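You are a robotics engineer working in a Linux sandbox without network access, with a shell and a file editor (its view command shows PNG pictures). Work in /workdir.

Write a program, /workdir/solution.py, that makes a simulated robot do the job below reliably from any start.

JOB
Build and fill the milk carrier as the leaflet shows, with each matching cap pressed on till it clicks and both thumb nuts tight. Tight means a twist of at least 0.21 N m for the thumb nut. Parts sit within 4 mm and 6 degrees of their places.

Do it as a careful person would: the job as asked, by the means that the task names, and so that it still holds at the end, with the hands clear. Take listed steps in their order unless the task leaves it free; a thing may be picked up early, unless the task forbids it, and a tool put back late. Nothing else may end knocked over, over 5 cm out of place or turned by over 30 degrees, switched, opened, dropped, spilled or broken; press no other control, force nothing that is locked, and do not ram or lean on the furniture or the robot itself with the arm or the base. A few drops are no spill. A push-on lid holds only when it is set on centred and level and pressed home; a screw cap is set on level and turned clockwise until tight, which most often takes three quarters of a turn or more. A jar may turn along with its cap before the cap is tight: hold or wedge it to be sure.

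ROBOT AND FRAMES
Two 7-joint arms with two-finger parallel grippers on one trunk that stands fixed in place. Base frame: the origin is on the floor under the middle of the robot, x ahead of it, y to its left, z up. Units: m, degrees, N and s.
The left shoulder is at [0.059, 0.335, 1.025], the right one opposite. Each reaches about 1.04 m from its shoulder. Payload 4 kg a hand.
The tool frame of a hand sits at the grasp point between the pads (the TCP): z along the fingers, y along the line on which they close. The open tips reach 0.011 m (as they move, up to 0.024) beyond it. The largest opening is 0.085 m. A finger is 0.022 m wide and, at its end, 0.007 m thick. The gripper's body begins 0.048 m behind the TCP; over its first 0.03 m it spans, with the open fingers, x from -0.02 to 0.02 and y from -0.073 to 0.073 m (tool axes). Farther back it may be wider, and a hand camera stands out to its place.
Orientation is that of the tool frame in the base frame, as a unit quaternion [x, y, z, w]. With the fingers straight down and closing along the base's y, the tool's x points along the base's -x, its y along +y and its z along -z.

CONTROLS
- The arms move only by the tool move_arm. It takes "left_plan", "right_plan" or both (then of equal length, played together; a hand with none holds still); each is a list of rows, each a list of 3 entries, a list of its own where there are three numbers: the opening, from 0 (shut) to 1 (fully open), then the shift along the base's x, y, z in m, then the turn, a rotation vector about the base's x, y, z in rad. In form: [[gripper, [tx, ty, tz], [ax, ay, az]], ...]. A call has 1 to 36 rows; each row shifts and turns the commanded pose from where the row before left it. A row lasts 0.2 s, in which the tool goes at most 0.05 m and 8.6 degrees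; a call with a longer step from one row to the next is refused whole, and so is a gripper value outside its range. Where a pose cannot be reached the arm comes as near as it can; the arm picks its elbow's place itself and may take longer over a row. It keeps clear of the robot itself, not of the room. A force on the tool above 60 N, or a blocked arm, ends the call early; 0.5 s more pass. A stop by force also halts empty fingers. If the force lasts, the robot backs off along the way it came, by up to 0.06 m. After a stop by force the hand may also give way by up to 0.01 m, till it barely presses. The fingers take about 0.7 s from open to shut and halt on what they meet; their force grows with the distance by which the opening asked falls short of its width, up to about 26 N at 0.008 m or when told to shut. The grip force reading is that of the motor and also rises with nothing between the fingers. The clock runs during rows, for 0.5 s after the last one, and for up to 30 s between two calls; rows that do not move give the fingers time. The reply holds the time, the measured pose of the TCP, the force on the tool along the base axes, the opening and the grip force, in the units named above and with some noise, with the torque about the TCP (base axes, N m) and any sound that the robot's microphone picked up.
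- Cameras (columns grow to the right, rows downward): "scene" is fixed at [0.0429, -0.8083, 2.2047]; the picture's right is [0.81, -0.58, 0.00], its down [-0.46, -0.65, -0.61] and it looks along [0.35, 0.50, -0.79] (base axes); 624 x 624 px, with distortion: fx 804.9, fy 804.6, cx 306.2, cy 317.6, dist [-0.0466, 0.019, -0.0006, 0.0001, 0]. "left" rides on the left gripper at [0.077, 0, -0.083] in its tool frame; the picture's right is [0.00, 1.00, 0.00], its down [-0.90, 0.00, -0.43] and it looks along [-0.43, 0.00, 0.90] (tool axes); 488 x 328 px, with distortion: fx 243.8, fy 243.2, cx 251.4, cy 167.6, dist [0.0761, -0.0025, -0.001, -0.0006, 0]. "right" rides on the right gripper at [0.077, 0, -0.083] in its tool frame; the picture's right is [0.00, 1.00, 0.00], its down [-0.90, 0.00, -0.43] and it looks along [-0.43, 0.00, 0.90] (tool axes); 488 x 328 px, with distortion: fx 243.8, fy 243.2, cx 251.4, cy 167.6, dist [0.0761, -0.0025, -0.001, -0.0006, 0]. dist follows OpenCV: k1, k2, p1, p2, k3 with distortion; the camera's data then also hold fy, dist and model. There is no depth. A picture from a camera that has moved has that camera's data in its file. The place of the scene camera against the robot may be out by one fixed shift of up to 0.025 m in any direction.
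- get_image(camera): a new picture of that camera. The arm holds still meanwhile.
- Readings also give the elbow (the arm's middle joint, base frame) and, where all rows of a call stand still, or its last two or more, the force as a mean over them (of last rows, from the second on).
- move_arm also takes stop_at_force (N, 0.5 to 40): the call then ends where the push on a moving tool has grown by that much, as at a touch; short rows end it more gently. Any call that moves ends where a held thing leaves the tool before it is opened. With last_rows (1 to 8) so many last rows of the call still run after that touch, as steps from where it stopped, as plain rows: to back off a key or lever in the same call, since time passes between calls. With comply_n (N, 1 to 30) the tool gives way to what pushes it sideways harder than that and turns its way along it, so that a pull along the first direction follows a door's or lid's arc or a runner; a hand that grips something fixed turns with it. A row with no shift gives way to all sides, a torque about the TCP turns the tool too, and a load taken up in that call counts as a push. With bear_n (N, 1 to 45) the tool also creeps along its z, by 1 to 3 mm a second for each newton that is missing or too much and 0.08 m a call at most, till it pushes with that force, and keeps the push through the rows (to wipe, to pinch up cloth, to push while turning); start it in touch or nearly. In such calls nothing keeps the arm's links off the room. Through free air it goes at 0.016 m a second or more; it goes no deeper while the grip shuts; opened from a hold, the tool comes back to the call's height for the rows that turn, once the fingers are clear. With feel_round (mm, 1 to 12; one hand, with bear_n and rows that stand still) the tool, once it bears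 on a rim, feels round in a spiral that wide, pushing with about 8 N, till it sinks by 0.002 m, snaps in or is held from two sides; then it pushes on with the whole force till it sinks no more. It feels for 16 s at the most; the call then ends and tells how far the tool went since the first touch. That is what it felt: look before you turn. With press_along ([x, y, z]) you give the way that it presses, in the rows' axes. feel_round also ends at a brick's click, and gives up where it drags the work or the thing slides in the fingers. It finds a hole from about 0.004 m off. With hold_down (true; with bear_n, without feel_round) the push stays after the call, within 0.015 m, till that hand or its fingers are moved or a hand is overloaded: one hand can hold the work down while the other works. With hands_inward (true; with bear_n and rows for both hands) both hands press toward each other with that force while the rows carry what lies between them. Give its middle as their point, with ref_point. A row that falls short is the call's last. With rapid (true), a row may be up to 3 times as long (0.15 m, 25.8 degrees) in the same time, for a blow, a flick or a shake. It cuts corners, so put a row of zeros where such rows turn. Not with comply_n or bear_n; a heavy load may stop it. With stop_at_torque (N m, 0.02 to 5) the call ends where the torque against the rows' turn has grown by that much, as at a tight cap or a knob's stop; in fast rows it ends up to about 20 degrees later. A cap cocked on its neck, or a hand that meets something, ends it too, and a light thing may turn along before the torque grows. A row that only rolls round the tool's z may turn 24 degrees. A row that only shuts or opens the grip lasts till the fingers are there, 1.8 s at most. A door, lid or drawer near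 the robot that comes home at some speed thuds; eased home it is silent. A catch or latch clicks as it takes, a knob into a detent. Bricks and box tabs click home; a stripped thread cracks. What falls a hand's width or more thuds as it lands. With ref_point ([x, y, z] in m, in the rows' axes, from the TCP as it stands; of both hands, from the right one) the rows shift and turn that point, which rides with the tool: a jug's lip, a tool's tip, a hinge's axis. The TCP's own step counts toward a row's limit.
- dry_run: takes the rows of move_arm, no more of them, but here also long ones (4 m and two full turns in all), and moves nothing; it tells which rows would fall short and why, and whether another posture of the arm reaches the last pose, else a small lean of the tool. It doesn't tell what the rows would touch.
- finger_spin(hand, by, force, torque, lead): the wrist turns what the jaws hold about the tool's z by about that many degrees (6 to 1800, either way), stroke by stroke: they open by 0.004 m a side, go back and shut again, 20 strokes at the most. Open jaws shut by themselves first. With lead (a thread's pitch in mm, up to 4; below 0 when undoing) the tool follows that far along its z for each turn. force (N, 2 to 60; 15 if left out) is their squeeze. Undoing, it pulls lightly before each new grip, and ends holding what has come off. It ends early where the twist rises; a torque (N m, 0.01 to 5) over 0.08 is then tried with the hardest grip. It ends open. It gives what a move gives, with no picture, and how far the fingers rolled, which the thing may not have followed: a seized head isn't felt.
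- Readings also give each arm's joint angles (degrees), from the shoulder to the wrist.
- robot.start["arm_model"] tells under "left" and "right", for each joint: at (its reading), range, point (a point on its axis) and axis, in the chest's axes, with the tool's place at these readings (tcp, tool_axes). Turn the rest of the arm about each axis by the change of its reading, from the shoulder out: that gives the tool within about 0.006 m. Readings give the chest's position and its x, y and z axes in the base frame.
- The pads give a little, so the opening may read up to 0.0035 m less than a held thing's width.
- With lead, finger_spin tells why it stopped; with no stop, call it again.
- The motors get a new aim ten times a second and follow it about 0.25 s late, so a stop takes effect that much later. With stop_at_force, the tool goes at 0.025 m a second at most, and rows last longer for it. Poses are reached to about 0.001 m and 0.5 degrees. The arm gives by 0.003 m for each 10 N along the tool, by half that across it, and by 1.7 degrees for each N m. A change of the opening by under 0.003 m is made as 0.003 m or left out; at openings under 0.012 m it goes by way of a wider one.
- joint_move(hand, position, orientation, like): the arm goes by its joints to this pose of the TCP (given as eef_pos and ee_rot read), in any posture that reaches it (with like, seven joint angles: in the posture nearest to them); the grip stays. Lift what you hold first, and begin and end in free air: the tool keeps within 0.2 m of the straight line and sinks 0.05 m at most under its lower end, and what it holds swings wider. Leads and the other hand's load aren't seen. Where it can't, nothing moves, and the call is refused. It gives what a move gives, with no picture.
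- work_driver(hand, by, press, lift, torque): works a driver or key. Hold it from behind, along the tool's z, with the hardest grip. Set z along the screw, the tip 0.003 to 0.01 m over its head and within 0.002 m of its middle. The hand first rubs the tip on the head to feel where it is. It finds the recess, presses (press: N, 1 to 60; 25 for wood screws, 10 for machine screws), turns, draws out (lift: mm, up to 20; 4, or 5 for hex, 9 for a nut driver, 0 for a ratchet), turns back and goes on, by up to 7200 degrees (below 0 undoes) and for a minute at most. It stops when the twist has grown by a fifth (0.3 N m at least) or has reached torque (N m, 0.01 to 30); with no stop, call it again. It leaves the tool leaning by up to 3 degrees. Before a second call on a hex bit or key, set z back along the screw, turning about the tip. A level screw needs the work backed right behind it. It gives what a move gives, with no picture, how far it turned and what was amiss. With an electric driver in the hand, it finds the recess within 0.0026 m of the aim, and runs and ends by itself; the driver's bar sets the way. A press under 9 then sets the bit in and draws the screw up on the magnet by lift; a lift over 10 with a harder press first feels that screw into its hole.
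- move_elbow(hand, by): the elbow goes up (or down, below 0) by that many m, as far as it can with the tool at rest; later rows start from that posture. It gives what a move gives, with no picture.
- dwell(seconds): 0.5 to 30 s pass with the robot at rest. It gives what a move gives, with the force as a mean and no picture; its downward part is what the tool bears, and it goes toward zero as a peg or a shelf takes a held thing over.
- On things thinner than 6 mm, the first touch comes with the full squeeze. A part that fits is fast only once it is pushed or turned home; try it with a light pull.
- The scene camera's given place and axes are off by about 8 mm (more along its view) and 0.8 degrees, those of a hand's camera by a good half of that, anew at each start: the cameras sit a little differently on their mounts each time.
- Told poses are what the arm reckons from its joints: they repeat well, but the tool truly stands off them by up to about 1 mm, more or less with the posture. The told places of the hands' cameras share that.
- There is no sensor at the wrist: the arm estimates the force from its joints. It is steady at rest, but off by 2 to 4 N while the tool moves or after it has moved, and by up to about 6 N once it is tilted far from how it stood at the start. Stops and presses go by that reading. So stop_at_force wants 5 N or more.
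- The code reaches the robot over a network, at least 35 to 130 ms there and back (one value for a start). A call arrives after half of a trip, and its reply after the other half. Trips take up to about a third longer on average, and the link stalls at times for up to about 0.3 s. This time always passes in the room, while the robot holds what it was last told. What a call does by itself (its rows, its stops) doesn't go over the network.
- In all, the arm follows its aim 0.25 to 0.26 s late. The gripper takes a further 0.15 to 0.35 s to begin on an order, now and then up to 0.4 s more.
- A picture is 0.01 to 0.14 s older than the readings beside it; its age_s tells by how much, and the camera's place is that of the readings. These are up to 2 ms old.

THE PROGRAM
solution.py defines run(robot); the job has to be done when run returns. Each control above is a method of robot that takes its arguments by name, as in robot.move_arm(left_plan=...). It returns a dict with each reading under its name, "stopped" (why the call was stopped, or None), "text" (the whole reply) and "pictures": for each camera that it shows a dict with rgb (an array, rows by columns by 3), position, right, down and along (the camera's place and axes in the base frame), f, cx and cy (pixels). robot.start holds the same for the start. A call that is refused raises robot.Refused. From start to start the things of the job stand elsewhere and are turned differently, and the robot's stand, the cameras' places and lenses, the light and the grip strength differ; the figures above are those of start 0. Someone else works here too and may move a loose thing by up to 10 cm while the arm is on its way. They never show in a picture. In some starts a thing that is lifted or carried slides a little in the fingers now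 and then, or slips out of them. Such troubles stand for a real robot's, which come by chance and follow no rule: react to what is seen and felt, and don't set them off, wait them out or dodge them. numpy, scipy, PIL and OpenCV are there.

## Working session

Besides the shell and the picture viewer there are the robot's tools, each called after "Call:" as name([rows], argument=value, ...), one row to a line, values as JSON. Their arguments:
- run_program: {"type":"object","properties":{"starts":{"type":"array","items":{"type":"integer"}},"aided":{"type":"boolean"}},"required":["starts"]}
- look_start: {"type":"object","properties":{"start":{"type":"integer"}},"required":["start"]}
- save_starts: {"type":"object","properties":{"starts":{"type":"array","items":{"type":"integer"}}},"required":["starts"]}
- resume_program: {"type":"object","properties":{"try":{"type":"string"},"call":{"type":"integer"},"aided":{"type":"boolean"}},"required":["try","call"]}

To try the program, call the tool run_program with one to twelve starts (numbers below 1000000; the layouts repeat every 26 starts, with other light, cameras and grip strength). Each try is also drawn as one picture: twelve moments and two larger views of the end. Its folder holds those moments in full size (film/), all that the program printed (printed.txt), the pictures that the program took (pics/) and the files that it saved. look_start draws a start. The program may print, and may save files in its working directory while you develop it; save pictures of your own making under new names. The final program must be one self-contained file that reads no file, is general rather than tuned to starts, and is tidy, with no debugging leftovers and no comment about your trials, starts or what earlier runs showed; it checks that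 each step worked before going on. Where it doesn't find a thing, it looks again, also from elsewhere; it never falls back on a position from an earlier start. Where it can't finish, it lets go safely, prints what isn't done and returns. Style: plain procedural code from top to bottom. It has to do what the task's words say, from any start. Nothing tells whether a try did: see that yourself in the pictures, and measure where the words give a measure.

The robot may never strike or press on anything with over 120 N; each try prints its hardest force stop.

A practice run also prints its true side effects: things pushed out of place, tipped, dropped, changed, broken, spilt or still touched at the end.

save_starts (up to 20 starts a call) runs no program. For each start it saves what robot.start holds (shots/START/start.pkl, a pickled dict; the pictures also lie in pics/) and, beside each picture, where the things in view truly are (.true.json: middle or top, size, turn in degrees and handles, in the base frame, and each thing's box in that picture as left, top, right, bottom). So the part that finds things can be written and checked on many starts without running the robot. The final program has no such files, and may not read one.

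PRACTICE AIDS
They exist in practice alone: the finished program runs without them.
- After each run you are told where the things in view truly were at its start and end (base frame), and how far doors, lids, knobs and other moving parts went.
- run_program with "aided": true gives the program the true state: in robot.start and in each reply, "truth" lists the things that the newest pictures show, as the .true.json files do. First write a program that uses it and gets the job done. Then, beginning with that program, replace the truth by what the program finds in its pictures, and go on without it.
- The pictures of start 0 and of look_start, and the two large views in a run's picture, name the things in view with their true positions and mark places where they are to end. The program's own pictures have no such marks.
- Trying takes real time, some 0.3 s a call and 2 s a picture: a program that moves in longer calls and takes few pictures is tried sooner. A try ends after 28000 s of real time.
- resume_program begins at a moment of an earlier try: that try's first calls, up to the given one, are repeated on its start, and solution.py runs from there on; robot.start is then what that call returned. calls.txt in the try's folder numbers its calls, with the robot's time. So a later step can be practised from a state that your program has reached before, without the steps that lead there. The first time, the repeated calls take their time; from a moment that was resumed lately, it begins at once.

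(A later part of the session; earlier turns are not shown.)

```bash
cd /workdir && cat src/f_handle.py | sed -n 1,290p
```

```text
# ---------------------------------------------------------------- taking and putting down

def apart(first, second):
    """The distance and the angle between two frames."""
    step = np.linalg.inv(first) @ second
    return np.linalg.norm(step[:3, 3]), np.linalg.norm(cv2.Rodrigues(step[:3, :3])[0])


def aim_at(side, where):
    """The pose for a tool frame near the hand's present one."""
    return pose_of(side, where, HANDS[side]["aim"][3])


def opening_for(name, side, grip):
    """The opening with which to come down over a thing: as wide as its neighbours let it be, in case it leans."""
    width, spare = HANDS[side]["hold"][:2]
    poses = poses_of(side, [backed(THINGS[name]["at"] @ grip, distance) for distance in (0, HOVER / 2, HOVER)])
    openings = np.minimum(width + 2 * spare + np.array([0.012, 0.008, 0.004]), WIDEST)
    return next((opening for opening in openings if room(poses, hand_boxes(opening), boxes_but(name, "table")).min() > 0.004), width + 2 * spare)


def close_in(name, side, grip):
    """Bring the open hand over the thing, looking on the way. Returns whether the thing is still where it was."""
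    before, opening = THINGS[name]["at"], opening_for(name, side, grip)
    hover = pose_of(side, backed(before @ grip, HOVER))
    rise = CRUISE + 0.01 - lowest(hover, hand_boxes(opening))[0]
    if rise > 0.02:
        travel(side, within_reach(side, hover + rise * UP), opening)
        if refresh([snap(side)]):
            return False
    travel(side, hover, opening)
    views = [snap(side)]
    spans = (0.003,) if THINGS[name]["on"] or is_astray(name) else (0.003, 0.012)
    if not locate(THINGS[name]["on"] or name, views, spans) and THINGS[name]["doubts"] < 2:
        find_again(name)
        return False
    shift, turn = apart(before, THINGS[name]["at"])
    return shift < 0.006 and turn < 6 * DEG and not refresh(views)


def between_pads(side, name, planned):
    """A thing's frame in the tool frame, once the pads have centred and squared it."""
    grip = np.linalg.inv(tool(side)) @ THINGS[name]["at"]
    square = np.eye(4)
    square[:3, :3] = cv2.Rodrigues(np.cross(grip[:3, :3] @ planned[:3, 1], [0, 1, 0]))[0]
    grip = square @ grip
    return frame(y=-placed(grip, planned[:3, 3])[1]) @ grip


def let_go(side):
    """Open the fingers a little and draw the hand back along them."""
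    width, spare = HANDS[side]["hold"][:2]
    HANDS[side]["holds"] = None
    move(side, opening=max(width + 2 * spare, 0.0125, HANDS[side]["opening"]), rest=2)
    move(side, aim_at(side, backed(frame_of(HANDS[side]["aim"]), HOVER)), step=0.01, rest=1)


def close_on(side, at):
    """Bring the open hand to this tool frame and shut it. Returns whether it holds something as wide as it should; if not, it draws back.

    Fingers that would graze something with their edges come down beside it and then sidle up to it.
    """
    asides = np.array([0, -0.005, 0.005])
    free = gaps((at @ [frame(aside) for aside in asides])[:, None] @ hand_boxes(HANDS[side]["opening"]), boxes_but("table"), 0.0035)
    aside = asides[np.argmax(free - 0.2 * np.abs(asides))]
    stops = backed(at @ frame(aside), 0.8 * HOVER), at @ frame(aside), at @ frame(-0.5 * aside)
    stopped = move(side, *(aim_at(side, where) for where in stops[:3 if aside else 2]), step=0.005, rest=1, stop_at_force=8) and apart(tool(side), at)[0] > 0.003
    if not stopped:
        move(side, opening=0.0, rest=2)
    if stopped or not is_held(side):
        STATE["misses"] += 1
        let_go(side)
        return False
    return True


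def take(name, chosen):
    """Pick a thing up as planned. Returns whether it is in the hand."""
    side, grip = chosen["side"], chosen["grip"]
    HANDS[side]["hold"] = chosen["hold"]
    if not close_in(name, side, grip):
        return False
    if not close_on(side, THINGS[name]["at"] @ grip):
        find_fallen(name)
        return False
    HANDS[side].update(holds=name, grip=between_pads(side, name, grip), source=THINGS[name]["at"])
    THINGS[name].update(on=None, doubts=0)
    STATE["misses"] = 0
    move(side, HANDS[side]["aim"] + chosen["hold"].lift * UP, step=0.005, stop_at_force=20)
    check_held(side)
    return True


def look_at_swing(side, cameras):
    """Take from these hands' cameras how far a board that is pinched by its edges has swung and slid between the pads."""
    name, hand = HANDS[side]["holds"], HANDS[side]
    if THINGS[name]["kind"] not in (*PLAIN, "end board") or hand["hold"].width < 0.02 or side not in STATE["sides"]:
        return
    views = [with_depths(snap(camera), frame_of(HANDS[other(camera)]["aim"]) @ hand_boxes(reading(other(camera), "opening")))
             for camera in cameras if camera in STATE["sides"]]
    pivot, slips, marks = frame(z=0.018), np.zeros((1, 3)), marks_of(name, 200)
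    for spread in (0.006, 0.002, 0.0007):
        slips = np.vstack([slips, DICE.choice(slips, 3000) + DICE.normal(size=(3000, 3)) * spread * [1, 60, 1] * DICE.random((3000, 1))])
        grips = pivot @ frames_at(Rotation.from_rotvec(slips * [0, 1, 0]), slips * [1, 0, 1]) @ np.linalg.inv(pivot) @ hand["grip"]
        merit = likeness(name, views, tool(side) @ grips, marks) - np.abs(slips) @ [2, 0.05, 2]
        slips = slips[np.argsort(-merit)[:30]]
    hand["grip"] = grips[np.argmax(merit)]
    THINGS[name]["at"] = tool(side) @ hand["grip"]


def hand_over(name, taker):
    """Pass the held thing to the other hand. Returns whether that has it; if not, the thing is put down."""
    side, giver = taker["side"], other(taker["side"])
    HANDS[side]["hold"] = taker["hold"]
    look_at_swing(giver, [giver])
    travel(giver, holding_at(giver, taker["meeting"]))
    for _ in range(2):
        look_at_load(giver, snap(giver))
        look_at_swing(giver, [giver])
        if apart(THINGS[name]["at"], taker["meeting"])[1] > 8 * DEG:
            go(giver, within_reach(giver, holding_at(giver, taker["meeting"])))
        go(side, pose_of(side, backed(THINGS[name]["at"] @ taker["grip"], HOVER)), opened_for(taker["hold"]))
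        look_at_swing(giver, [giver, side])
        check_held(giver)
        if close_on(side, THINGS[name]["at"] @ taker["grip"]):
            HANDS[side].update(holds=name, grip=between_pads(side, name, taker["grip"]), source=None)
            let_go(giver)
            check_held(side)
            return True
    check_held(giver)
    put_back(giver)
    return False


def holding_at(side, where):
    """The pose that brings the held thing to this frame."""
    return pose_of(side, where @ np.linalg.inv(HANDS[side]["grip"]))


def look_at_load(side, view, ground=None):
    """Take from the view whether the held thing has slid down or turned between the pads.

    Of the flat boards and the bar the camera sees only the top, which doesn't tell; they right themselves as they go in.
    Of an end board it tells enough only if the board is known to touch the ground at this height.
    """
    name, hand = HANDS[side]["holds"], HANDS[side]
    telling = side in STATE["sides"] and (ground or THINGS[name]["kind"] not in (*PLAIN, "end board"))
    seen = telling and trace(dict(view, rim=-30), name, 0.001)
    if not seen:
        return
    lever = max(0.03, 0.6 * np.linalg.norm(hand["grip"][:3, 3]))
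    down = unit(view["tool"][2, :3] * [-1, 0, -1] + [0, 0, 0.05])
    farthest, aside = (60, 8) if ground else (40, 2)
    slips = np.array(list(itertools.product(np.arange(-24, farthest), np.arange(-500, 500, 1 / lever), np.arange(-aside, aside + 1)))) * 0.0005
    steps = frames_at(Rotation.from_rotvec(slips[:, 1:2] * [0, 1, 0]), slips[:, [0, 2]] @ [down, np.cross([0, 1, 0], down)])
    steps[:, :3, 3] += 0.012 * ([0, 0, 1] - steps[:, :3, 2])
    points = placed(hand["grip"], seen["points"])
    moves = np.array([shifts(seen, view["tool"] @ step @ hand["grip"]) for step in (frame(*0.002 * down), frame(tilt=(0, 0.002 / lever)))])
    weights = np.minimum(np.abs(moves).max(0) / 2, 1) ** 2 * (np.abs(seen["normal"][:, 1]) > 0.7 if ground else 1)
    use = weights > 0.1
    merit = np.concatenate([edge_match(view, view["tool"] @ some, points[use], seen["normal"][use], weights[use]) for some in np.array_split(steps, 20)])
    if ground:
        boxes = (view["tool"] @ steps @ hand["grip"])[:, None] @ model_of(name)["boxes"]
        risen = boxes[:, 0, 2, 3] - boxes_of([name])[0, 2, 3]
        merit -= 200 * np.maximum(np.abs(lowest_of(boxes) - ground) - 0.0008, 0) + 60 * np.maximum(np.maximum(risen, -slips[:, 0]) - 0.0008, 0)
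    sizes = np.abs(slips * [1, lever, 1])
    best = np.argmax(merit - np.minimum(sizes[:, :2], 0.003).sum(1) * 30 - sizes @ [3, 3, 20])
    if sizes[best, :2].max() > 0.0017 and merit[best] > merit[sizes[:, :2].max(1) < 0.0006].max() + 0.16:
        hand["grip"] = steps[best] @ hand["grip"]
        THINGS[name]["at"] = view["tool"] @ hand["grip"]


def put_down(side, spot):
    name = HANDS[side]["holds"]
    travel(side, holding_at(side, frame(z=0.035) @ spot))
    look_at_load(side, snap(side))
    move(side, holding_at(side, frame(z=0.008) @ spot), step=0.004, stop_at_force=8)
    move(side, holding_at(side, frame(z=-0.0015) @ spot), step=0.002, stop_at_force=8)
    doubtful = THINGS[name]["kind"] == "end board" or THINGS[name]["at"][2, 3] > spot[2, 3] + 0.004
    let_go(side)
    THINGS[name]["at"] = spot
    if doubtful or not locate(name, [snap(side)]):
        find_fallen(name)


def ease_off(side):
    """Lower the held thing until it rests on something, and let it go."""
    move(side, HANDS[side]["aim"] + UP * (TABLE - HANDS[side]["aim"][2]), step=0.004, stop_at_force=8)
    let_go(side)


def put_back(side):
    """Put the held thing down where it was taken, or straight below if the hand can't bring it there."""
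    name, source = HANDS[side]["holds"], HANDS[side]["source"]
    if source is not None and reach(side, holding_at(side, source))[0] > -0.005:
        return put_down(side, source)
    park(other(side))
    ease_off(side)
    find_fallen(name)


def recover(name, side):
    """Find a thing again that has left the fingers."""
    let_go(side)
    find_fallen(name)


def finished(floor):
    """The boxes of the carrier with all its boards, standing there."""
    boards = [seat @ KINDS[of_kind]["boxes"] for of_kind, seats in SEATS.items() if of_kind not in LOOSE for seat in seats]
    return floor @ np.concatenate([KINDS["floor"]["boxes"], *boards])


def surroundings(floor):
    """The boxes of the fixed things and of the carrier, once it is built there."""
    return np.concatenate([boxes_of(["table", "leaflet", "rack"]), finished(floor)])


def free_spots(name, keep_clear):
    """Places on the open table for a part: first those with room around them, near the arms and away from the table's edge."""
    model, table = model_of(name), THINGS["table"]["at"]
    yaws = np.arange(0, min(model["symmetry"], np.pi) or 0.1, 30 * DEG)
    spots = np.array([table @ frame(x, -y, model["height"] - TABLE, yaw) for x in np.arange(0.04, 0.4, 0.02) for y in np.arange(0.08, TABLE_WIDTH, 0.02) for yaw in yaws])
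    distance = np.min([np.linalg.norm(spots[:, :2, 3] - HANDS[side]["shoulder"][:2], axis=1) for side in STATE["sides"]], axis=0)
    rims = model["edges"][::8, :3] @ spots[:, :3, :3].transpose(0, 2, 1) + spots[:, None, :3, 3]
    good = (distance < 0.82) & (from_edge(rims).min(1) > 0.015)
    spots, distance = spots[good], distance[good]
    fixed = np.concatenate([boxes_but(name, "table"), boxes_of(["table"])[:1], keep_clear])
    free = np.concatenate([gaps(spots[first:first + 300, None] @ model["boxes"][:4], fixed, 0.07) for first in range(0, len(spots), 300)])
    merit = free - 0.25 * np.maximum(np.abs(distance - 0.56) - 0.1, 0) - 0.05 * np.linalg.norm(spots[:, :2, 3] - THINGS[name]["at"][:2, 3], axis=1)
    merit -= 0.7 * np.maximum(0.12 - from_edge(spots[:, :3, 3]), 0)
    return [spots[i] for i in np.argsort(-merit) if free[i] > 0.015]


def good_spots(name, floor, keep_clear, seats):
    """Free spots from which a part can go to one of the seats, once the carrier stands at `floor`."""
    of_kind, others = THINGS[name]["kind"], boxes_but(name, "floor")
    later = np.concatenate([surroundings(floor), others[gaps(others[:, None], keep_clear) > 0.012]]) if of_kind in LOOSE else boxes_but(name)
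    spots = free_spots(name, np.concatenate([finished(floor), keep_clear]))
    for spot in spots[:40:2] + spots[40::1 + len(spots) // 100]:
        onward = plan_seating(of_kind, spot, seats or SEATS[of_kind], floor, later)
        if onward and onward["merit"] > 0.01:
            yield spot


def would_swing(name):
    """Whether a thing lies so far over that it would swing in the usual hold."""
    return THINGS[name]["kind"] in ("bottle", "block") and THINGS[name]["at"][2, 2] < 0.8


def ways_to_take(name, fixed, where=None):
    of_kind = THINGS[name]["kind"]
    holds = ([] if would_swing(name) else HOLDS[of_kind]) + (odd_holds(of_kind) if is_astray(name) else [])
    return grasps(of_kind, THINGS[name]["at"] if where is None else where, fixed, holds, STATE["sides"])


def ease_of(name, fixed, where=None):
    return max([-1.0] + [grasp["merit"] for grasp in ways_to_take(name, fixed, where)])


def top_of(name):
    """A point on top of a part, near its middle."""
    boxes = boxes_of([name])
    axes = np.concatenate([boxes[:, :3, :3], -boxes[:, :3, :3]], 2).transpose(0, 2, 1)
    tops = boxes[:, :3, 3] + axes[np.arange(len(boxes)), np.argmax(unit(axes)[..., 2], 1)]
    return tops[np.argmax(tops[:, 2] - 0.6 * np.linalg.norm((tops - middle_of(name))[:, :2], axis=1))]


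def drag(name, shift):
    """Set the shut fingers on top of a part and draw it along by this much. Returns whether a hand could."""
    leans = np.repeat([0, 12, 24, 36], 12) * DEG
    touches = np.array([tips_at(frame(*top_of(name), k * 30 * DEG), lean, 0.0) for k, lean in enumerate(leans)])
    paths = np.array([frame(*part * shift, 0.002) for part in (0, 0.5, 1)]) @ touches[:, None]
    merits = [rate(side, Hold(0.0, 0.0, 0.0), paths, -1, boxes_but(name, "table")) - 0.01 * leans for side in STATE["sides"]]
    if not np.isfinite(np.max(merits)):
        return False
    hand, best = np.unravel_index(np.argmax(merits), np.shape(merits))
    side = STATE["sides"][hand]
    travel(side, pose_of(side, backed(touches[best], HOVER)), 0.0)
    move(side, *(aim_at(side, backed(touches[best], distance)) for distance in (0.015, -0.008)), step=0.004, stop_at_force=8)
    move(side, HANDS[side]["aim"] + [*shift, 0, 0, 0, 0], step=0.003, rest=1, bear_n=7)
    move(side, aim_at(side, backed(frame_of(HANDS[side]["aim"]), HOVER)), step=0.005, rest=1)
    return True


def right_boards(name):
    """Stand up a board that leans in the rack at or beside this one. Returns whether there was one."""
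    for each, _, y, z in RACK:
```

```bash
cd /workdir && cat src/f_handle.py | sed -n 290,540p
```

```text
    for each, _, y, z in RACK:
        upright = THINGS["rack"]["at"] @ frame(0, y, z)
        if THINGS[each]["on"] == "rack" and apart(upright, THINGS[each]["at"])[1] > 3 * DEG and each in (name, *neighbours(name, 0.03)):
            if drag(each, (placed(upright @ np.linalg.inv(THINGS[each]["at"]), top_of(each)) - top_of(each))[:2]):
                THINGS[each]["at"] = upright
                find_leans(look_around(middle_of(each), 0.3))
                return True
    return False


def drag_clear(name, onward, surely):
    """Drag a fallen part to where it is easier to take or, unless that must be sure, on toward the open table. Returns whether it was moved.

    A part that stands in a slot is only tipped, so that it doesn't take the rack along.
    """
    where, boxes, others = THINGS[name]["at"], model_of(name)["boxes"], boxes_but(name, "table")
    slotted = gaps((where @ boxes)[None], boxes_of(["rack", "floor"]))[0] < -0.003
    shifts = np.vstack([circle(radius, count=16) for radius in (0.03, 0.06, 0.09, 0.12, 0.16)[:1 if slotted else None]])
    paths = np.array([[frame(*part * shift, 0.003) @ where for part in np.linspace(0, 1, 9)] for shift in shifts])
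    free = gaps(paths.reshape(-1, 1, 4, 4) @ boxes, others).reshape(len(shifts), -1)
    goals = laid_down(name, paths[:, -1])
    middles = (goals @ heart_of(name))[:, :3, 3]
    inside = np.minimum(from_edge(middles), -placed(np.linalg.inv(THINGS["table"]["at"]), middles)[:, 1])
    distance = np.min([np.linalg.norm(middles - HANDS[side]["shoulder"], axis=1) for side in STATE["sides"]], axis=0)
    merit = gaps(goals[:, None] @ boxes, others, 0.05) - 0.3 * np.maximum(distance - 0.68, 0) - 0.05 * np.linalg.norm(shifts, axis=1)
    order = [i for i in np.argsort(-merit) if free[i].min() > min(free[i, 0], 0) - 0.002 and inside[i] > 0.02 + 0.5 * model_of(name)["radius"]]
    least, eases = ease_of(name, boxes_but(name)) + 0.002, {i: ease_of(name, boxes_but(name), goals[i]) for i in order[:10]}
    promising = sorted((i for i in eases if eases[i] > least), key=lambda i: -eases[i] - 0.3 * merit[i])
    for i in promising + [i for i in order if not surely and shifts[i] @ onward[:2] >= 0]:
        if drag(name, shifts[i]):
            THINGS[name]["at"] = paths[i, -1]
            find_fallen(name)
            return True
    return False


def plan_aside(name, spots):
    """Grips, one for each hand in turn, by which a part comes to stand on one of the spots, and that spot; no grips if there is no way."""
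    of_kind, where, fixed = THINGS[name]["kind"], THINGS[name]["at"], boxes_but(name)
    firsts = ways_to_take(name, fixed)
    holds, tried = list({id(first["hold"]): first["hold"] for first in firsts if first["grip"][2, 2] < -0.3}.values())[:24], []
    for spot in itertools.islice(spots, 0 if not firsts else 12 if is_astray(name) else None):
        tried.append(spot)
        chosen = holds and plan(of_kind, where, [[frame(z=0.035) @ spot, spot]], fixed, holds=holds)
        if chosen:
            return [chosen], chosen["way"][-1]
    for count, spot in itertools.product((0, 1), tried[::4]):
        stages = [grasps(of_kind, None, fixed, odd_holds(of_kind), SIDES) for _ in range(count)] + [grasps(of_kind, spot, fixed, HOLDS[of_kind], SIDES)]
        for first in firsts[:6] + firsts[6::1 + len(firsts) // 8]:
            passes = plan_passes(first, where, stages, fixed)
            if passes:
                return [first, *passes], spot
    return [], None


def set_aside(name, floor, keep_clear=NOTHING, seats=None, depth=0):
    """Stand a part upright on a better spot. If it can't be taken as it lies, a neighbour is moved first, or else it is dragged clear."""
    start, cleared = THINGS[name]["at"], []
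    for _ in range(10):
        chain, spot = plan_aside(name, good_spots(name, floor, keep_clear, seats))
        try:
            if chain and take(name, chain[0]) and all(hand_over(name, taker) for taker in chain[1:]):
                return put_down(chain[-1]["side"], spot)
        except Dropped as dropped:
            recover(*dropped.args)
        if not chain:
            near = [each for each in neighbours(name, 0.08) if depth < 2 and each not in cleared and (is_astray(name) or not THINGS[each]["on"])
                    and ways_to_take(each, boxes_but(each))]
            least = ease_of(name, boxes_but(name)) + 0.002
            freeing = [each for each in near if ease_of(name, boxes_but(name, each)) > least]
            loose = [each for each in freeing if not THINGS[each]["on"]]
            if not loose and is_astray(name) and drag_clear(name, (THINGS[name]["at"] - start)[:3, 3], bool(freeing)):
                continue
            if not near:
                break
            cleared.append(max(loose or freeing or near, key=lambda each: np.ptp(model_of(each)["edges"][:, 2]) - apart(THINGS[name]["at"], THINGS[each]["at"])[0]))
            set_aside(cleared[-1], floor, keep_clear, depth=depth + 1)
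    raise Trouble(f"the {THINGS[name]['kind']} could not be moved to a better place")


# ---------------------------------------------------------------- making room to work

def ease_of_bar(where, later):
    """How well the bar can be taken from there."""
    chosen = plan_seating("bar", where, SEATS["bar"], THINGS["floor"]["at"], later) or plan("bar", where, [[where]], later)
    return chosen["merit"] if chosen else -1.0


def drawings(where, later):
    """Ways to draw the bar along its y, about pivots on its axis: how well it can be taken after each, and its frames."""
    for pivot in (10, 0.25, -0.25, 0.12, -0.12):
        for distance in np.arange(0.01, min(0.2, 0.6 * abs(pivot)), 0.01):
            frames = np.array([where @ frame(pivot, yaw=-part / pivot) @ frame(-pivot) for part in np.linspace(0, distance, 6)])
            if gaps(frames[None, -1:] @ KINDS["bar"]["boxes"], later[later[:, 2, 3] > TABLE])[0] < 0.004:
                break
            ease = ease_of_bar(frames[-1], later)
            yield ease - 0.02 * distance, frames, RAKE
            if ease > 0.015:
                break


def pushings(where, later):
    """The same for ways to push it along its length, to where it can then be drawn."""
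    for distance in (-0.15, -0.1, -0.05, 0.05, 0.1, 0.15):
        frames = np.array([where @ frame(part) for part in np.linspace(0, distance, 6)])
        if gaps(frames[None, 1:] @ KINDS["bar"]["boxes"], later[later[:, 2, 3] > TABLE])[0] > -0.004:
            yield max([-1.0] + [way[0] for way in drawings(frames[-1], later)]) - 0.003 - 0.02 * abs(distance), frames, 0.0


def sliding_path(side, frames, opening, fixed):
    """Poses that lead the bar through the frames, with open fingers behind it or shut ones at its end; None if there is no room."""
    best, most = None, 0.0015
    way = np.array([0, 1] if opening else [np.sign((np.linalg.inv(frames[0]) @ frames[-1])[0, 3]), 0])
    frames = [frames[0] @ frame(*-0.006 * way), *frames, frames[-1] @ frame(*-0.004 * way)]
    for place, first, last in itertools.product((0, -0.02, 0.02) if opening else (-0.133 * way[0],), range(10, 46, 5), range(0, 41, 10)):
        stops = []
        for where, lean in zip(frames, np.array([first, *np.linspace(first, last, len(frames) - 2), last]) * DEG):
            behind = way[1] * (0.0085 + 0.011 * np.tan(lean) + 0.011 * np.cos(lean))
            stops.append(tips_at(where @ frame(place, -behind, 0.003 + 0.011 * np.sin(lean), -90 * DEG), lean, opening))
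        path = poses_of(side, np.array([backed(stops[0], HOVER), *stops, backed(stops[-1], HOVER)]))
        inside = reach(side, path).min()
        if inside > 0.002:
            merit = min(room(path, hand_boxes(opening), fixed, 0.004).min(), inside) - 0.001 * first * DEG - 0.002 * abs(place)
            if merit > most:
                best, most = path, merit
    return best


def choose_slide(name, ways, least):
    """The best of the ways that a hand can follow: the loose things in its way, the bar's frames, the hand, its path and its opening."""
    options = []
    for merit, frames, opening in ways:
        in_way = [each for each in loose_things() if each != name and gaps(boxes_of([each])[None], frames @ KINDS["bar"]["boxes"][0])[0] < 0.012]
        if merit > least:
            options.append((merit - 0.003 * len(in_way), in_way, frames, opening))
    for _, in_way, frames, opening in sorted(options, key=lambda option: -option[0])[:15]:
        for side in by_distance(frames[-1, :3, 3], STATE["sides"]):
            path = sliding_path(side, frames, opening, boxes_but(name, *in_way))
            if path is not None:
                return in_way, frames, side, path, opening
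    return None


def draw_in(name, later):
    """Where the bar lies too far off to be taken, slide it nearer with the finger tips. Returns whether anything was moved."""
    for count in range(8):
        if THINGS[name]["at"][:2, 1] @ THINGS[name]["at"][:2, 3] > 0:
            THINGS[name]["at"] = THINGS[name]["at"] @ frame(yaw=np.pi)
        where = THINGS[name]["at"]
        ease = ease_of_bar(where, later)
        slide = ease < 0.01 and (choose_slide(name, drawings(where, later), max(ease, 0) + 0.003)
                                 or ease < 0.004 and choose_slide(name, pushings(where, later), max(ease, -0.003)))
        if not slide:
            return count > 0
        in_way, frames, side, path, opening = slide
        if in_way:
            set_aside(in_way[0], THINGS["floor"]["at"], frames @ KINDS["bar"]["boxes"][0])
            continue
        travel(side, path[0], opening)
        views = [snap(side)]
        if locate(name, views) and apart(where, THINGS[name]["at"])[0] < 0.004:
            move(side, *path[1:-1], step=0.005, turn=3 * DEG, stop_at_force=10)
            move(side, aim_at(side, backed(frame_of(HANDS[side]["aim"]), HOVER)), step=0.01, rest=1)
            THINGS[name]["at"], views = frames[-1], [snap(side)]
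        if not locate(name, views):
            find_again(name)
    return True


def is_workable(floor):
    """Whether the arms reach every seat of the boards and nuts with the floor standing there."""
    for of_kind in ("end board", "side board", "nut"):
        for seat in SEATS[of_kind]:
            sources = [floor @ seat] if of_kind == "nut" else [THINGS["rack"]["at"] @ frame(0, y, z) for _, k, y, z in RACK if k == of_kind]
            chosen = plan_seating(of_kind, sources[0], [seat], floor, NOTHING)
            if not chosen or chosen["merit"] < 0.014:
                return False
    return True


def working_place():
    """Where the floor is to stand: where it is, or else near the table's front edge, beside the rack."""
    floor, table = THINGS["floor"]["at"], THINGS["table"]["at"]
    if is_workable(floor):
        return floor
    beside = (np.linalg.inv(table) @ THINGS["rack"]["at"])[1, 3] - 0.2
    places = [table @ frame(0.12, beside - shift, 0.016, 4 * DEG) for shift in np.arange(0, 0.12, 0.005)]
    return next(place for place in places if gaps((place @ KINDS["floor"]["boxes"])[None], boxes_of(["rack"]))[0] > 0.02)


def floor_path(goal, count):
    start = THINGS["floor"]["at"]
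    turn = wrapped(yaw_of(goal) - yaw_of(start))
    return np.array([frame(*(start[:3, 3] + t * (goal - start)[:3, 3]), yaw_of(start) + t * turn) for t in np.linspace(0, 1, count)])


def shift_floor(goal):
    """Take the floor by its two rods and carry it to the goal, just above the table."""
    views = watch(THINGS["floor"]["at"][:3, 3], 0.33)
    if not locate("floor", views):
        return find_again("floor")
    if refresh(views):
        return
    grips, costs = grips_of(HOLDS["floor"][0])
    path, holds = floor_path(goal, 28), {}
    for side, y in zip(SIDES, (ROD, -ROD)):
        options, HANDS[side]["hold"] = frame(0, y) @ grips, HOLDS["floor"][0]
        merit = rate(side, HOLDS["floor"][0], path[[0, -1]] @ options[:, None], 0, boxes_but(*members("floor"))) - costs
        if not np.isfinite(merit.max()):
            raise Trouble("the rods of the floor are out of reach")
        holds[side] = options[np.argmax(merit)]
    for side in by_distance(HANDS["left"]["aim"]):
        go(side, pose_of(side, backed(path[0] @ holds[side], HOVER)), 0.026)
    if locate("floor", [snap(side) for side in SIDES]) and apart(path[0], THINGS["floor"]["at"])[0] < 0.006:
        path = floor_path(goal, 28)
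        stopped = [move(side, aim_at(side, path[0] @ holds[side]), step=0.005, stop_at_force=8) for side in SIDES]
        if not any(stopped):
            for side in SIDES:
                HANDS[side]["opening"] = 0.0
            play({side: np.tile(HANDS[side]["aim"], (6, 1)) for side in SIDES})
            if all(is_held(side) for side in SIDES):
                lifted = np.array([frame(z=0.003) @ path[0], *(frame(z=0.006) @ path), frame(z=0.003) @ path[-1], path[-1], path[-1]])
                play({side: np.vstack([HANDS[side]["aim"], poses_of(side, lifted @ holds[side])]) for side in SIDES}, stop_at_force=25)
                left, right = (placed(tool(side) @ np.linalg.inv(holds[side]), [0, y, 0]) for side, y in zip(SIDES, (ROD, -ROD)))
                set_frame("floor", frame(*(left + right)[:2] / 2, TABLE + 0.016, np.arctan2((right - left)[0], (left - right)[1])))
        for side in SIDES:
            let_go(side)
        locate("floor", [snap(side) for side in SIDES])


def make_room():
    """Move the floor to where the arms can work on it, and move the loose things that would be out of their reach."""
    goal = working_place()
    for _ in range(4):
        if apart(goal, THINGS["floor"]["at"])[0] < 0.008:
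            break
        swept = floor_path(goal, 6) @ KINDS["floor"]["boxes"][0]
        for name in loose_things():
            if gaps(boxes_of([name])[None], swept)[0] < 0.012:
                set_aside(name, goal, swept)
        shift_floor(goal)
    floor = THINGS["floor"]["at"]
    later = np.concatenate([surroundings(floor), [floor @ box(-0.055, 0.055, -0.07, 0.07, 0, 0.145)]])
    for name in loose_things():
        of_kind, where = THINGS[name]["kind"], THINGS[name]["at"]
        if of_kind == "bar":
            draw_in(name, later)
        elif not plan(of_kind, where, [[where]], later, np.arange(-30, 31, 5)):
            set_aside(name, floor)
```

```bash
cd /workdir && cat src/e_look.py
```

```text
# ---------------------------------------------------------------- going places and looking

def is_held(side):
    return -0.005 < reading(side, "opening") - HANDS[side]["hold"].width < 0.008 and reading(side, "opening") > 0.002


def check_held(side):
    name = HANDS[side]["holds"]
    if name and not is_held(side):
        HANDS[side]["holds"] = None
        raise Dropped(name, side)


def comfort(side, angles):
    """How far each posture keeps the elbow from the wall, the joints from their ends and from lining up, and the elbow from lying far over."""
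    _, points, axes = linkage(side, angles)
    sizes, over = np.abs(angles), np.abs(np.arcsin(axes[:, 3, 2])) / DEG
    margins = np.column_stack([[158, 120, 158, 180, 158, 114, 160] - sizes, sizes[:, 1] - 5, sizes[:, 5] - 8 - 0.8 * over, 46 - over])
    return np.minimum(-placed(np.linalg.inv(STATE["wall"]), points[:, 3])[:, 1] - 0.11, 0.2 * DEG * margins.min(1))


def swing_elbow(side, postures):
    """Go through the postures with the tool at rest. Returns whether the arm did."""
    robot, where = STATE["robot"], frame_of(HANDS[side]["aim"])
    pose = {"position": where[:3, 3].tolist(), "orientation": Rotation.from_matrix(where[:3, :3]).as_quat().tolist()}
    try:
        return not any(take_reply(robot.joint_move(hand=side, like=like, **pose))["stopped"] for like in postures.tolist())
    except robot.Refused:
        return False


def mind_elbow(side, path):
    """Swing the elbow round if the path would else lead the arm into an awkward posture. Returns how many steps the arm can then go."""
    swings = [np.tile(reading(side, "joint angles"), (2, 1))]
    for _ in range(12):
        swings.append(stepped(side, swings[-1], tool(side), np.array([-10, 10]) * DEG))
    postures = [np.concatenate(swings)]
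    for goal in frames_of(path[:60]):
        postures.append(stepped(side, postures[-1], goal))
    ease = np.minimum(comfort(side, np.concatenate(postures)), 0.03).reshape(len(postures), -1, 2)
    worst, barred = np.minimum.accumulate(ease[1:]), np.minimum.accumulate(ease[0]) < min(ease[0, 0, 0], 0) - 0.002
    merit = np.average(worst, 0, 0.93 ** np.arange(len(worst))) - 0.0005 * np.arange(13)[:, None] - barred
    far, way = np.unravel_index(np.argmax(merit), merit.shape) if worst[-1, 0, 0] < 0 else (0, 0)
    if not swing_elbow(side, np.array(swings)[1:far + 1, way]):
        far = 0
        if worst[0, 0, 0] < min(ease[0, 0, 0], -0.035):
            raise Blocked(f"no room for the {side} elbow")
    return int(np.clip(np.sum(worst[:, far, way] > min(ease[0, far, way], 0) - 0.006), 1, 12 if worst[-1, far, way] < 0.03 else 36))


def follow(side, path):
    """Go along the path, stretch by stretch. Returns why the arm was stopped, or None."""
    stopped = None
    while len(path) and not stopped:
        count = mind_elbow(side, path)
        check_held(side)
        stopped, path = play({side: np.vstack([HANDS[side]["aim"], path[:count]])}), path[count:]
    check_held(side)
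    return stopped


def path_to(side, goal):
    """The steps to a pose: brisk ones for an empty hand, short ones for a loaded hand, so that a thing that slips isn't flung."""
    hand = HANDS[side]
    if not hand["holds"]:
        return between([hand["aim"], *np.repeat(route(side, goal), 2, axis=0)])
    corners = low_route(side, goal) if gone([hand["aim"], goal] * (1 - UP))[-1] > 0.04 else None
    return evenly(np.array([hand["aim"], *route(side, goal)]) if corners is None else corners, 0.016)


def go(side, goal, opening=None):
    """Travel to a pose through free air."""
    if opening is not None:
        HANDS[side]["opening"] = opening
    for _ in range(3):
        stopped = follow(side, path_to(side, goal))
        if not stopped:
            if not HANDS[side]["holds"]:
                HANDS[side]["aim"] = goal + 0.3 * (pose_of(side, tool(side), goal[3]) - goal)
            return
        move(side, within_reach(side, HANDS[side]["aim"] + 0.02 * UP), step=0.01)
    raise Blocked(f"the {side} arm was held up: {stopped}")


def choose_parking(table):
    """Let the arms wait well apart, the left one as near the wall as is safe."""
    spare = -placed(np.linalg.inv(table), HANDS["left"]["shoulder"])[1] - 0.21
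    HANDS["left"]["heading"] = yaw_of(table) + np.clip(spare / 0.41, -12 * DEG, 20 * DEG)
    HANDS["right"]["heading"] = yaw_of(table) - 20 * DEG


def park(side):
    if np.abs(HANDS[side]["aim"] - parking(side)).max() > 0.02:
        go(side, parking(side))


def travel(side, goal, opening=None):
    park(other(side))
    go(side, goal, opening)


def viewpoint(side, target, distance, heading, roll, lean, above):
    """The pose nearest to the wanted one from which a hand's camera has the target so far above its middle, and how far off it is."""
    options = np.array(list(itertools.product(np.arange(0, 0.2, 0.025), np.array([0, -30, 30, -60, 60]) * DEG,
                                              np.array([0, -45, 45, -90, 90]) * DEG, np.arange(-30, 41, 5) * DEG)))
    frames = frames_at(Rotation.from_euler("ZYZ", [heading, -lean, roll] + options[:, [1, 3, 2]] * [1, -1, 1])) @ DOWN
    eyes = target - (distance + options[:, :1]) * (frames[:, :3, :3] @ CAMERA_AXES @ [0, -np.sin(above), np.cos(above)])
    frames[:, :3, 3] = eyes - frames[:, :3, :3] @ CAMERA_AT
    poses, costs = poses_of(side, frames), np.abs(options) @ [6, 1, 1, 1.5]
    outline, fixed = outline_of(side), boxes_but(HANDS[side]["holds"])
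    good = (reach(side, poses) > 0.004) & (lowest(poses, outline) > STATE["ceiling"]) & (np.linalg.norm((poses - parking(other(side)))[:, :2], axis=1) > 0.22)
    for i in sorted(np.flatnonzero(good), key=costs.__getitem__)[:300]:
        if room(poses[i], outline, fixed)[0] > 0.025:
            return poses[i], costs[i]
    return None, np.inf


def watch(target, distance, heading=None, roll=0.0, lean=26 * DEG, sides=None, above=0.0):
    """A list with a view of the target from the hand that does it best; empty if none can."""
    options = []
    for side in sides or STATE["sides"]:
        pose, cost = viewpoint(side, target, distance, azimuth(side, target) if heading is None else heading, roll, lean, above)
        options.append((cost + np.linalg.norm(target - HANDS[side]["shoulder"]), side, pose))
    _, side, pose = min(options, key=lambda option: option[0])
    if pose is None:
        return []
    try:
        travel(side, pose, None if HANDS[side]["holds"] else 0.0)
    except Blocked:
        return []
    return [snap(side)]


def look_around(target, distance):
    """Views of the target from five sides, clear of the fingers."""
    side = by_distance(target, STATE["sides"])[0]
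    return [view for heading, lean in np.array([(0, 14), (90, -17), (0, 43), (-90, -17), (0, -15)]) * DEG
            for view in watch(target, distance, azimuth(side, target) + heading, lean=lean, above=12 * DEG)]


def look_over_table(roll):
    return [view for y, x in itertools.product((-0.12, -0.4, -0.7, -0.95), (0.12, 0.35))
            for view in watch(placed(THINGS["table"]["at"], [x, y, 0]), 0.4, roll=roll)]


def by_distance(point, sides=SIDES):
    return sorted(sides, key=lambda side: np.linalg.norm(point[:3] - HANDS[side]["shoulder"]))


def learn_grey(views):
    for side in {view["camera"] for view in views}:
        STATE[side + " grey"] = table_grey([view for view in views if view["camera"] == side])
    for view in views:
        view.pop("colours", None)


def scene_middle():
    """The frame on the table at which the scene camera is aimed, with x away from the robot."""
    scene = STATE["robot"].start["pictures"]["scene"]
    position, along = np.array(scene["position"]), np.array(scene["along"])
    middle = position + along * (TABLE - position[2]) / along[2]
    return frame(*middle, np.arctan2(middle[1], middle[0]))


def floor_merit(view, where):
    """How well the edges of the carrier's floor fit near a frame, and that place. The camera's mount isn't known yet, so the height is left free."""
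    add_thing("floor", "floor", where)
    align("floor", [view], 0.012)
    where = THINGS["floor"]["at"]
    share = align("floor", [view], 0.012, np.insert(on_table("floor"), 2, UP, 0))[0]
    del THINGS["floor"]
    return share, where


def find_floor():
    """Look where the scene camera is aimed, and then around there, until the carrier's floor shows beyond doubt."""
    ahead, views, most, best = scene_middle(), [], 1.3, None
    for x, y, roll in ((0, 0, 0), (-0.05, 0, 60), (0, 0, -60), (-0.08, -0.15, 0), (-0.08, 0.1, 0), (0.1, 0, 0), (0, -0.3, 0)):
        target = placed(ahead, [x, y, 0])
        for view in watch(target, 0.45, roll=roll * DEG, sides=by_distance(target)[:1], above=12 * DEG):
            views.append(view)
            for where, score in itertools.islice(candidates("floor", [view], target, 0.4, 0.01), 6):
                share, where = floor_merit(view, where)
                if score + share > most:
                    most, best = score + share, where
        if most > 1.65:
            break
    if best is None:
        raise Trouble("the carrier's floor was not found")
    add_thing("floor", "floor", best @ frame(yaw=np.pi * (np.cos(yaw_of(best) - yaw_of(ahead)) < 0)))
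    return views


def find_fixed(of_kind, views, middle, radius, **options):
    """Find a large thing, with more views of where it should be if these don't show it."""
    for distance, roll in ((0.45, 0), (0.5, 40 * DEG), (0.5, -40 * DEG), (None, None)):
        found = search(of_kind, 1, views, middle, radius, span=0.012, least=0.85, **options)
        if found:
            return add_thing(of_kind, of_kind, found[0])
        views += watch(middle, distance, roll=roll) if distance else []
    raise Trouble(f"the {of_kind} was not found")


def find_loose(views):
    """Add the loose things that are still missing and that the views show. Returns whether all are known."""
    middle = placed(THINGS["table"]["at"], [0.25, -0.55, 0])
    for of_kind, count in LOOSE.items():
        missing = [name for name in (f"{of_kind} {k + 1}" for k in range(count)) if name not in THINGS]
        for name, where in zip(missing, search(of_kind, len(missing), views, middle, 0.62, least=1.35) if missing else []):
            add_thing(name, of_kind, where)
            if of_kind in ("bottle", "cap"):
                paint = THINGS[name]["paint"] = paint_of(name, views)
                if not paint or sum(THINGS[each]["paint"] == paint for each in named(of_kind)) > 2:
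                    del THINGS[name]
    return sum(thing["kind"] in LOOSE for thing in THINGS.values()) == sum(LOOSE.values())


def complete(views):
    """Look over the table from more sides until all the loose things are known."""
    for roll in (50 * DEG, -50 * DEG, None):
        if find_loose(views):
            return
        views += look_over_table(roll) if roll else []
    raise Trouble("some of the parts were not found")


def survey():
    """Find the floor, the rack and the furniture, and learn how the hands' cameras sit. Until it is seen, the wall is taken to be near."""
    THINGS.clear()
    STATE.update(ceiling=TABLE + 0.25, sides=SIDES, wall=frame(*HANDS["left"]["shoulder"], yaw_of(scene_middle())) @ frame(y=0.15))
    for side in SIDES:
        HANDS[side]["mount"] = np.zeros(6)
        move(side, np.array([*HANDS[side]["aim"][:2], 1.04, *HANDS[side]["aim"][3:]]), parking(side), opening=0.0)
    views = find_floor()
    middle = THINGS["floor"]["at"][:3, 3]
    add_thing("table", "table", frame(*middle[:2], TABLE, yaw_of(STATE["wall"])) @ frame(-0.2, 0.5))
    STATE["sides"] = [side for side in SIDES if np.linalg.norm(middle - HANDS[side]["shoulder"]) < 0.92] or by_distance(middle)[:1]
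    for side, (roll, lean) in itertools.product(STATE["sides"], ((-80, 15), (0, 26), (80, 15))):
        views += watch(middle, 0.36, roll=roll * DEG, lean=lean * DEG, sides=[side])
    views = [view for view in views if view["camera"] in STATE["sides"]]
    learn_grey(views)
    calibrate(views)
    if align("floor", views, 0.003)[0] < 0.65:
        raise Trouble("the views of the carrier's floor don't agree")
    find_fixed("rack", views, middle, 0.45, step=0.008)
    for name, of_kind, y, z in RACK:
        add_thing(name, of_kind, THINGS["rack"]["at"] @ frame(0, y, z), "rack")
    away = THINGS["rack"]["at"][:3, 3] - middle
    ahead = frame(*middle[:2], TABLE, np.arctan2(-away[0], away[1]))
    for y in (0.12, 0.36):
        views += watch(placed(ahead, [-0.1, y, 0]), 0.45, yaw_of(ahead))
    find_fixed("table", views, placed(ahead, [-0.22, 0.58, 0]), 0.25, step=0.012, yaws=yaw_of(ahead) + np.arange(-24, 25, 1.5) * DEG)
    table = STATE["wall"] = THINGS["table"]["at"]
    choose_parking(table)
    for x, y, lean in ((0.14, -0.12, 26), (0.3, -0.15, 35), (0.3, -0.5, 35), (0.1, -0.6, 26), (0.3, -0.85, 35), (0.1, -0.9, 26)):
        views += watch(placed(table, [x, y, 0]), 0.45, yaw_of(table), lean=lean * DEG)
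    learn_grey(views)
    find_fixed("leaflet", views, placed(ahead, [0.22, 0, 0]), 0.25, step=0.008, yaws=yaw_of(table) + np.arange(-30, 31, 2) * DEG)
    if align("rack", views, 0.003)[0] < 0.6 and not search_edges("rack", views, 0.05, 5 * DEG):
        raise Trouble("the boards were not found in the rack")
    STATE.update(ceiling=CRUISE, survey=views)
    complete(views)


def has_left(name, views):
    """Whether the views show neither a loose thing's colour nor its edges at its place."""
    model, where = model_of(name), THINGS[name]["at"]
    hits, shown = probe(views, [cover_map(view, movables([name])) for view in views], model["probes"][model["probes"][:, 3] == model["probes"][0, 3]],
                        np.array([[*where[:3, 3], yaw_of(where)]]), not model["symmetry"])
    return np.mean(shown > 0) > 0.75 and hits.sum() < 0.3 * shown.sum() and not locate(name, views, (0.004,))


def search_colours(name, views, radius):
    """Look for a loose thing on the table around its last place. Returns whether it was found."""
    thing = THINGS.pop(name)
    for where in search(thing["kind"], 2, views, thing["at"][:3, 3], radius, least=1.35):
        THINGS[name] = dict(thing, at=where)
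        if "paint" not in thing or paint_of(name, views) == thing["paint"]:
            return True
    THINGS[name] = thing
    return False


def check_rack(views, lost):
    """See whether a lost part has pushed the rack or knocked the boards in it."""
    thing = THINGS.pop(lost)
    if not locate("rack", views):
        search_edges("rack", views, 0.08, 25 * DEG)
    THINGS[lost] = thing
    find_leans(views, lost)


def look_for(name, middle, radius):
    """Look at a place from all sides for a part that may lie any way, and at what it may have pushed. Returns how well it shows there."""
    of_kind = THINGS[name]["kind"]
    STATE["ceiling"] = CRUISE + 0.06 * (of_kind == "end board")
    views = look_around(middle, 0.24 if of_kind in ("cap", "nut") else 0.3)
    STATE["ceiling"] = CRUISE
    if len(views) < 2:
        return 0.0
    if clear_of(middle[None], boxes_of(["rack"]))[0] < 0.2:
        check_rack(views, name)
    merit = examine(name, views, middle, radius)
    for each in set(neighbours(name, 0.02)) - set(members("rack")) if merit > FAINT else ():
        locate(each, views)
    return merit


def neighbours(name, distance):
    """The parts near a thing that are not yet in the carrier."""
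    return [each for each, thing in THINGS.items() if each != name and thing["kind"] in SEATS and thing["on"] != "floor"
            and gaps(boxes_of([name])[None], boxes_of([each]), distance)[0] < distance]


def middle_of(name):
    return (THINGS[name]["at"] @ heart_of(name))[:3, 3]


def places_to_look(name):
    """Where a lost part may be, and how far around: below its last place, then wherever its colour shows on the table."""
    below, views = (middle_of(name) + [*middle_of(name)[:2], TABLE]) / 2, []
    yield below, 0.16
    for roll in (0, 60 * DEG):
        views += look_over_table(roll)
        for place in coloured_patches(name, views, below):
            yield place, 0.1


def find_fallen(name):
    """Find a part however it lies. If it is off the middle of the views, it is looked at once more. A faint likeness counts only if no clear one shows."""
    THINGS[name]["doubts"] += 1
    most, best = FAINT, None
    for middle, radius in places_to_look(name):
        merit = look_for(name, middle, radius)
        if merit > FAINT and (merit < CLEAR or np.linalg.norm(middle_of(name) - middle) > 0.07):
            merit = look_for(name, middle_of(name), 0.08)
        if merit > most:
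            most, best = merit, THINGS[name]["at"]
        if most > CLEAR:
            break
    if best is None:
        raise Trouble(f"the {THINGS[name]['kind']} was not found again")
    THINGS[name]["at"] = best


def find_again(name):
    """Look for a thing that isn't where it was. A loose one that stood upright has most likely been moved a little."""
    middle, views, thing = np.array([*THINGS[name]["at"][:2, 3], TABLE]), [], THINGS[name]
    if name == "floor":
        for rolls, radius, turn in (((0,), 0.03, 15), ((60, -60), 0.12, 35)):
            views = [view for roll in rolls for view in watch(middle, 0.42, roll=roll * DEG)]
            if search_edges(name, views, radius, turn * DEG):
                return
        raise Trouble("the carrier was not found again")
    for roll in (0, 60) if thing["kind"] in LOOSE and not thing["doubts"] and not is_astray(name) else ():
        views += watch(middle, 0.31, roll=roll * DEG)
        if search_colours(name, views, 0.15):
            THINGS[name]["doubts"] = 1
            return
    find_fallen(name)


def refresh(views):
    """Find the loose things again that the views show to have left their places. Returns whether there were any."""
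    before = {name: THINGS[name]["at"] for name in loose_things()}
    gone = [name for name in before if has_left(name, views)]
    for name in gone:
        find_again(name)
    return any(np.linalg.norm((THINGS[name]["at"] - before[name])[:3, 3]) > 0.005 for name in gone)


def locate(name, views, spans=(0.003, 0.012)):
    """Take a thing's exact place from the views. Returns whether they show it there."""
    before = THINGS[name]["at"]
    for span in spans:
        if align(name, views, span)[0] > 0.5:
            return True
        set_frame(name, before)
    return False
```

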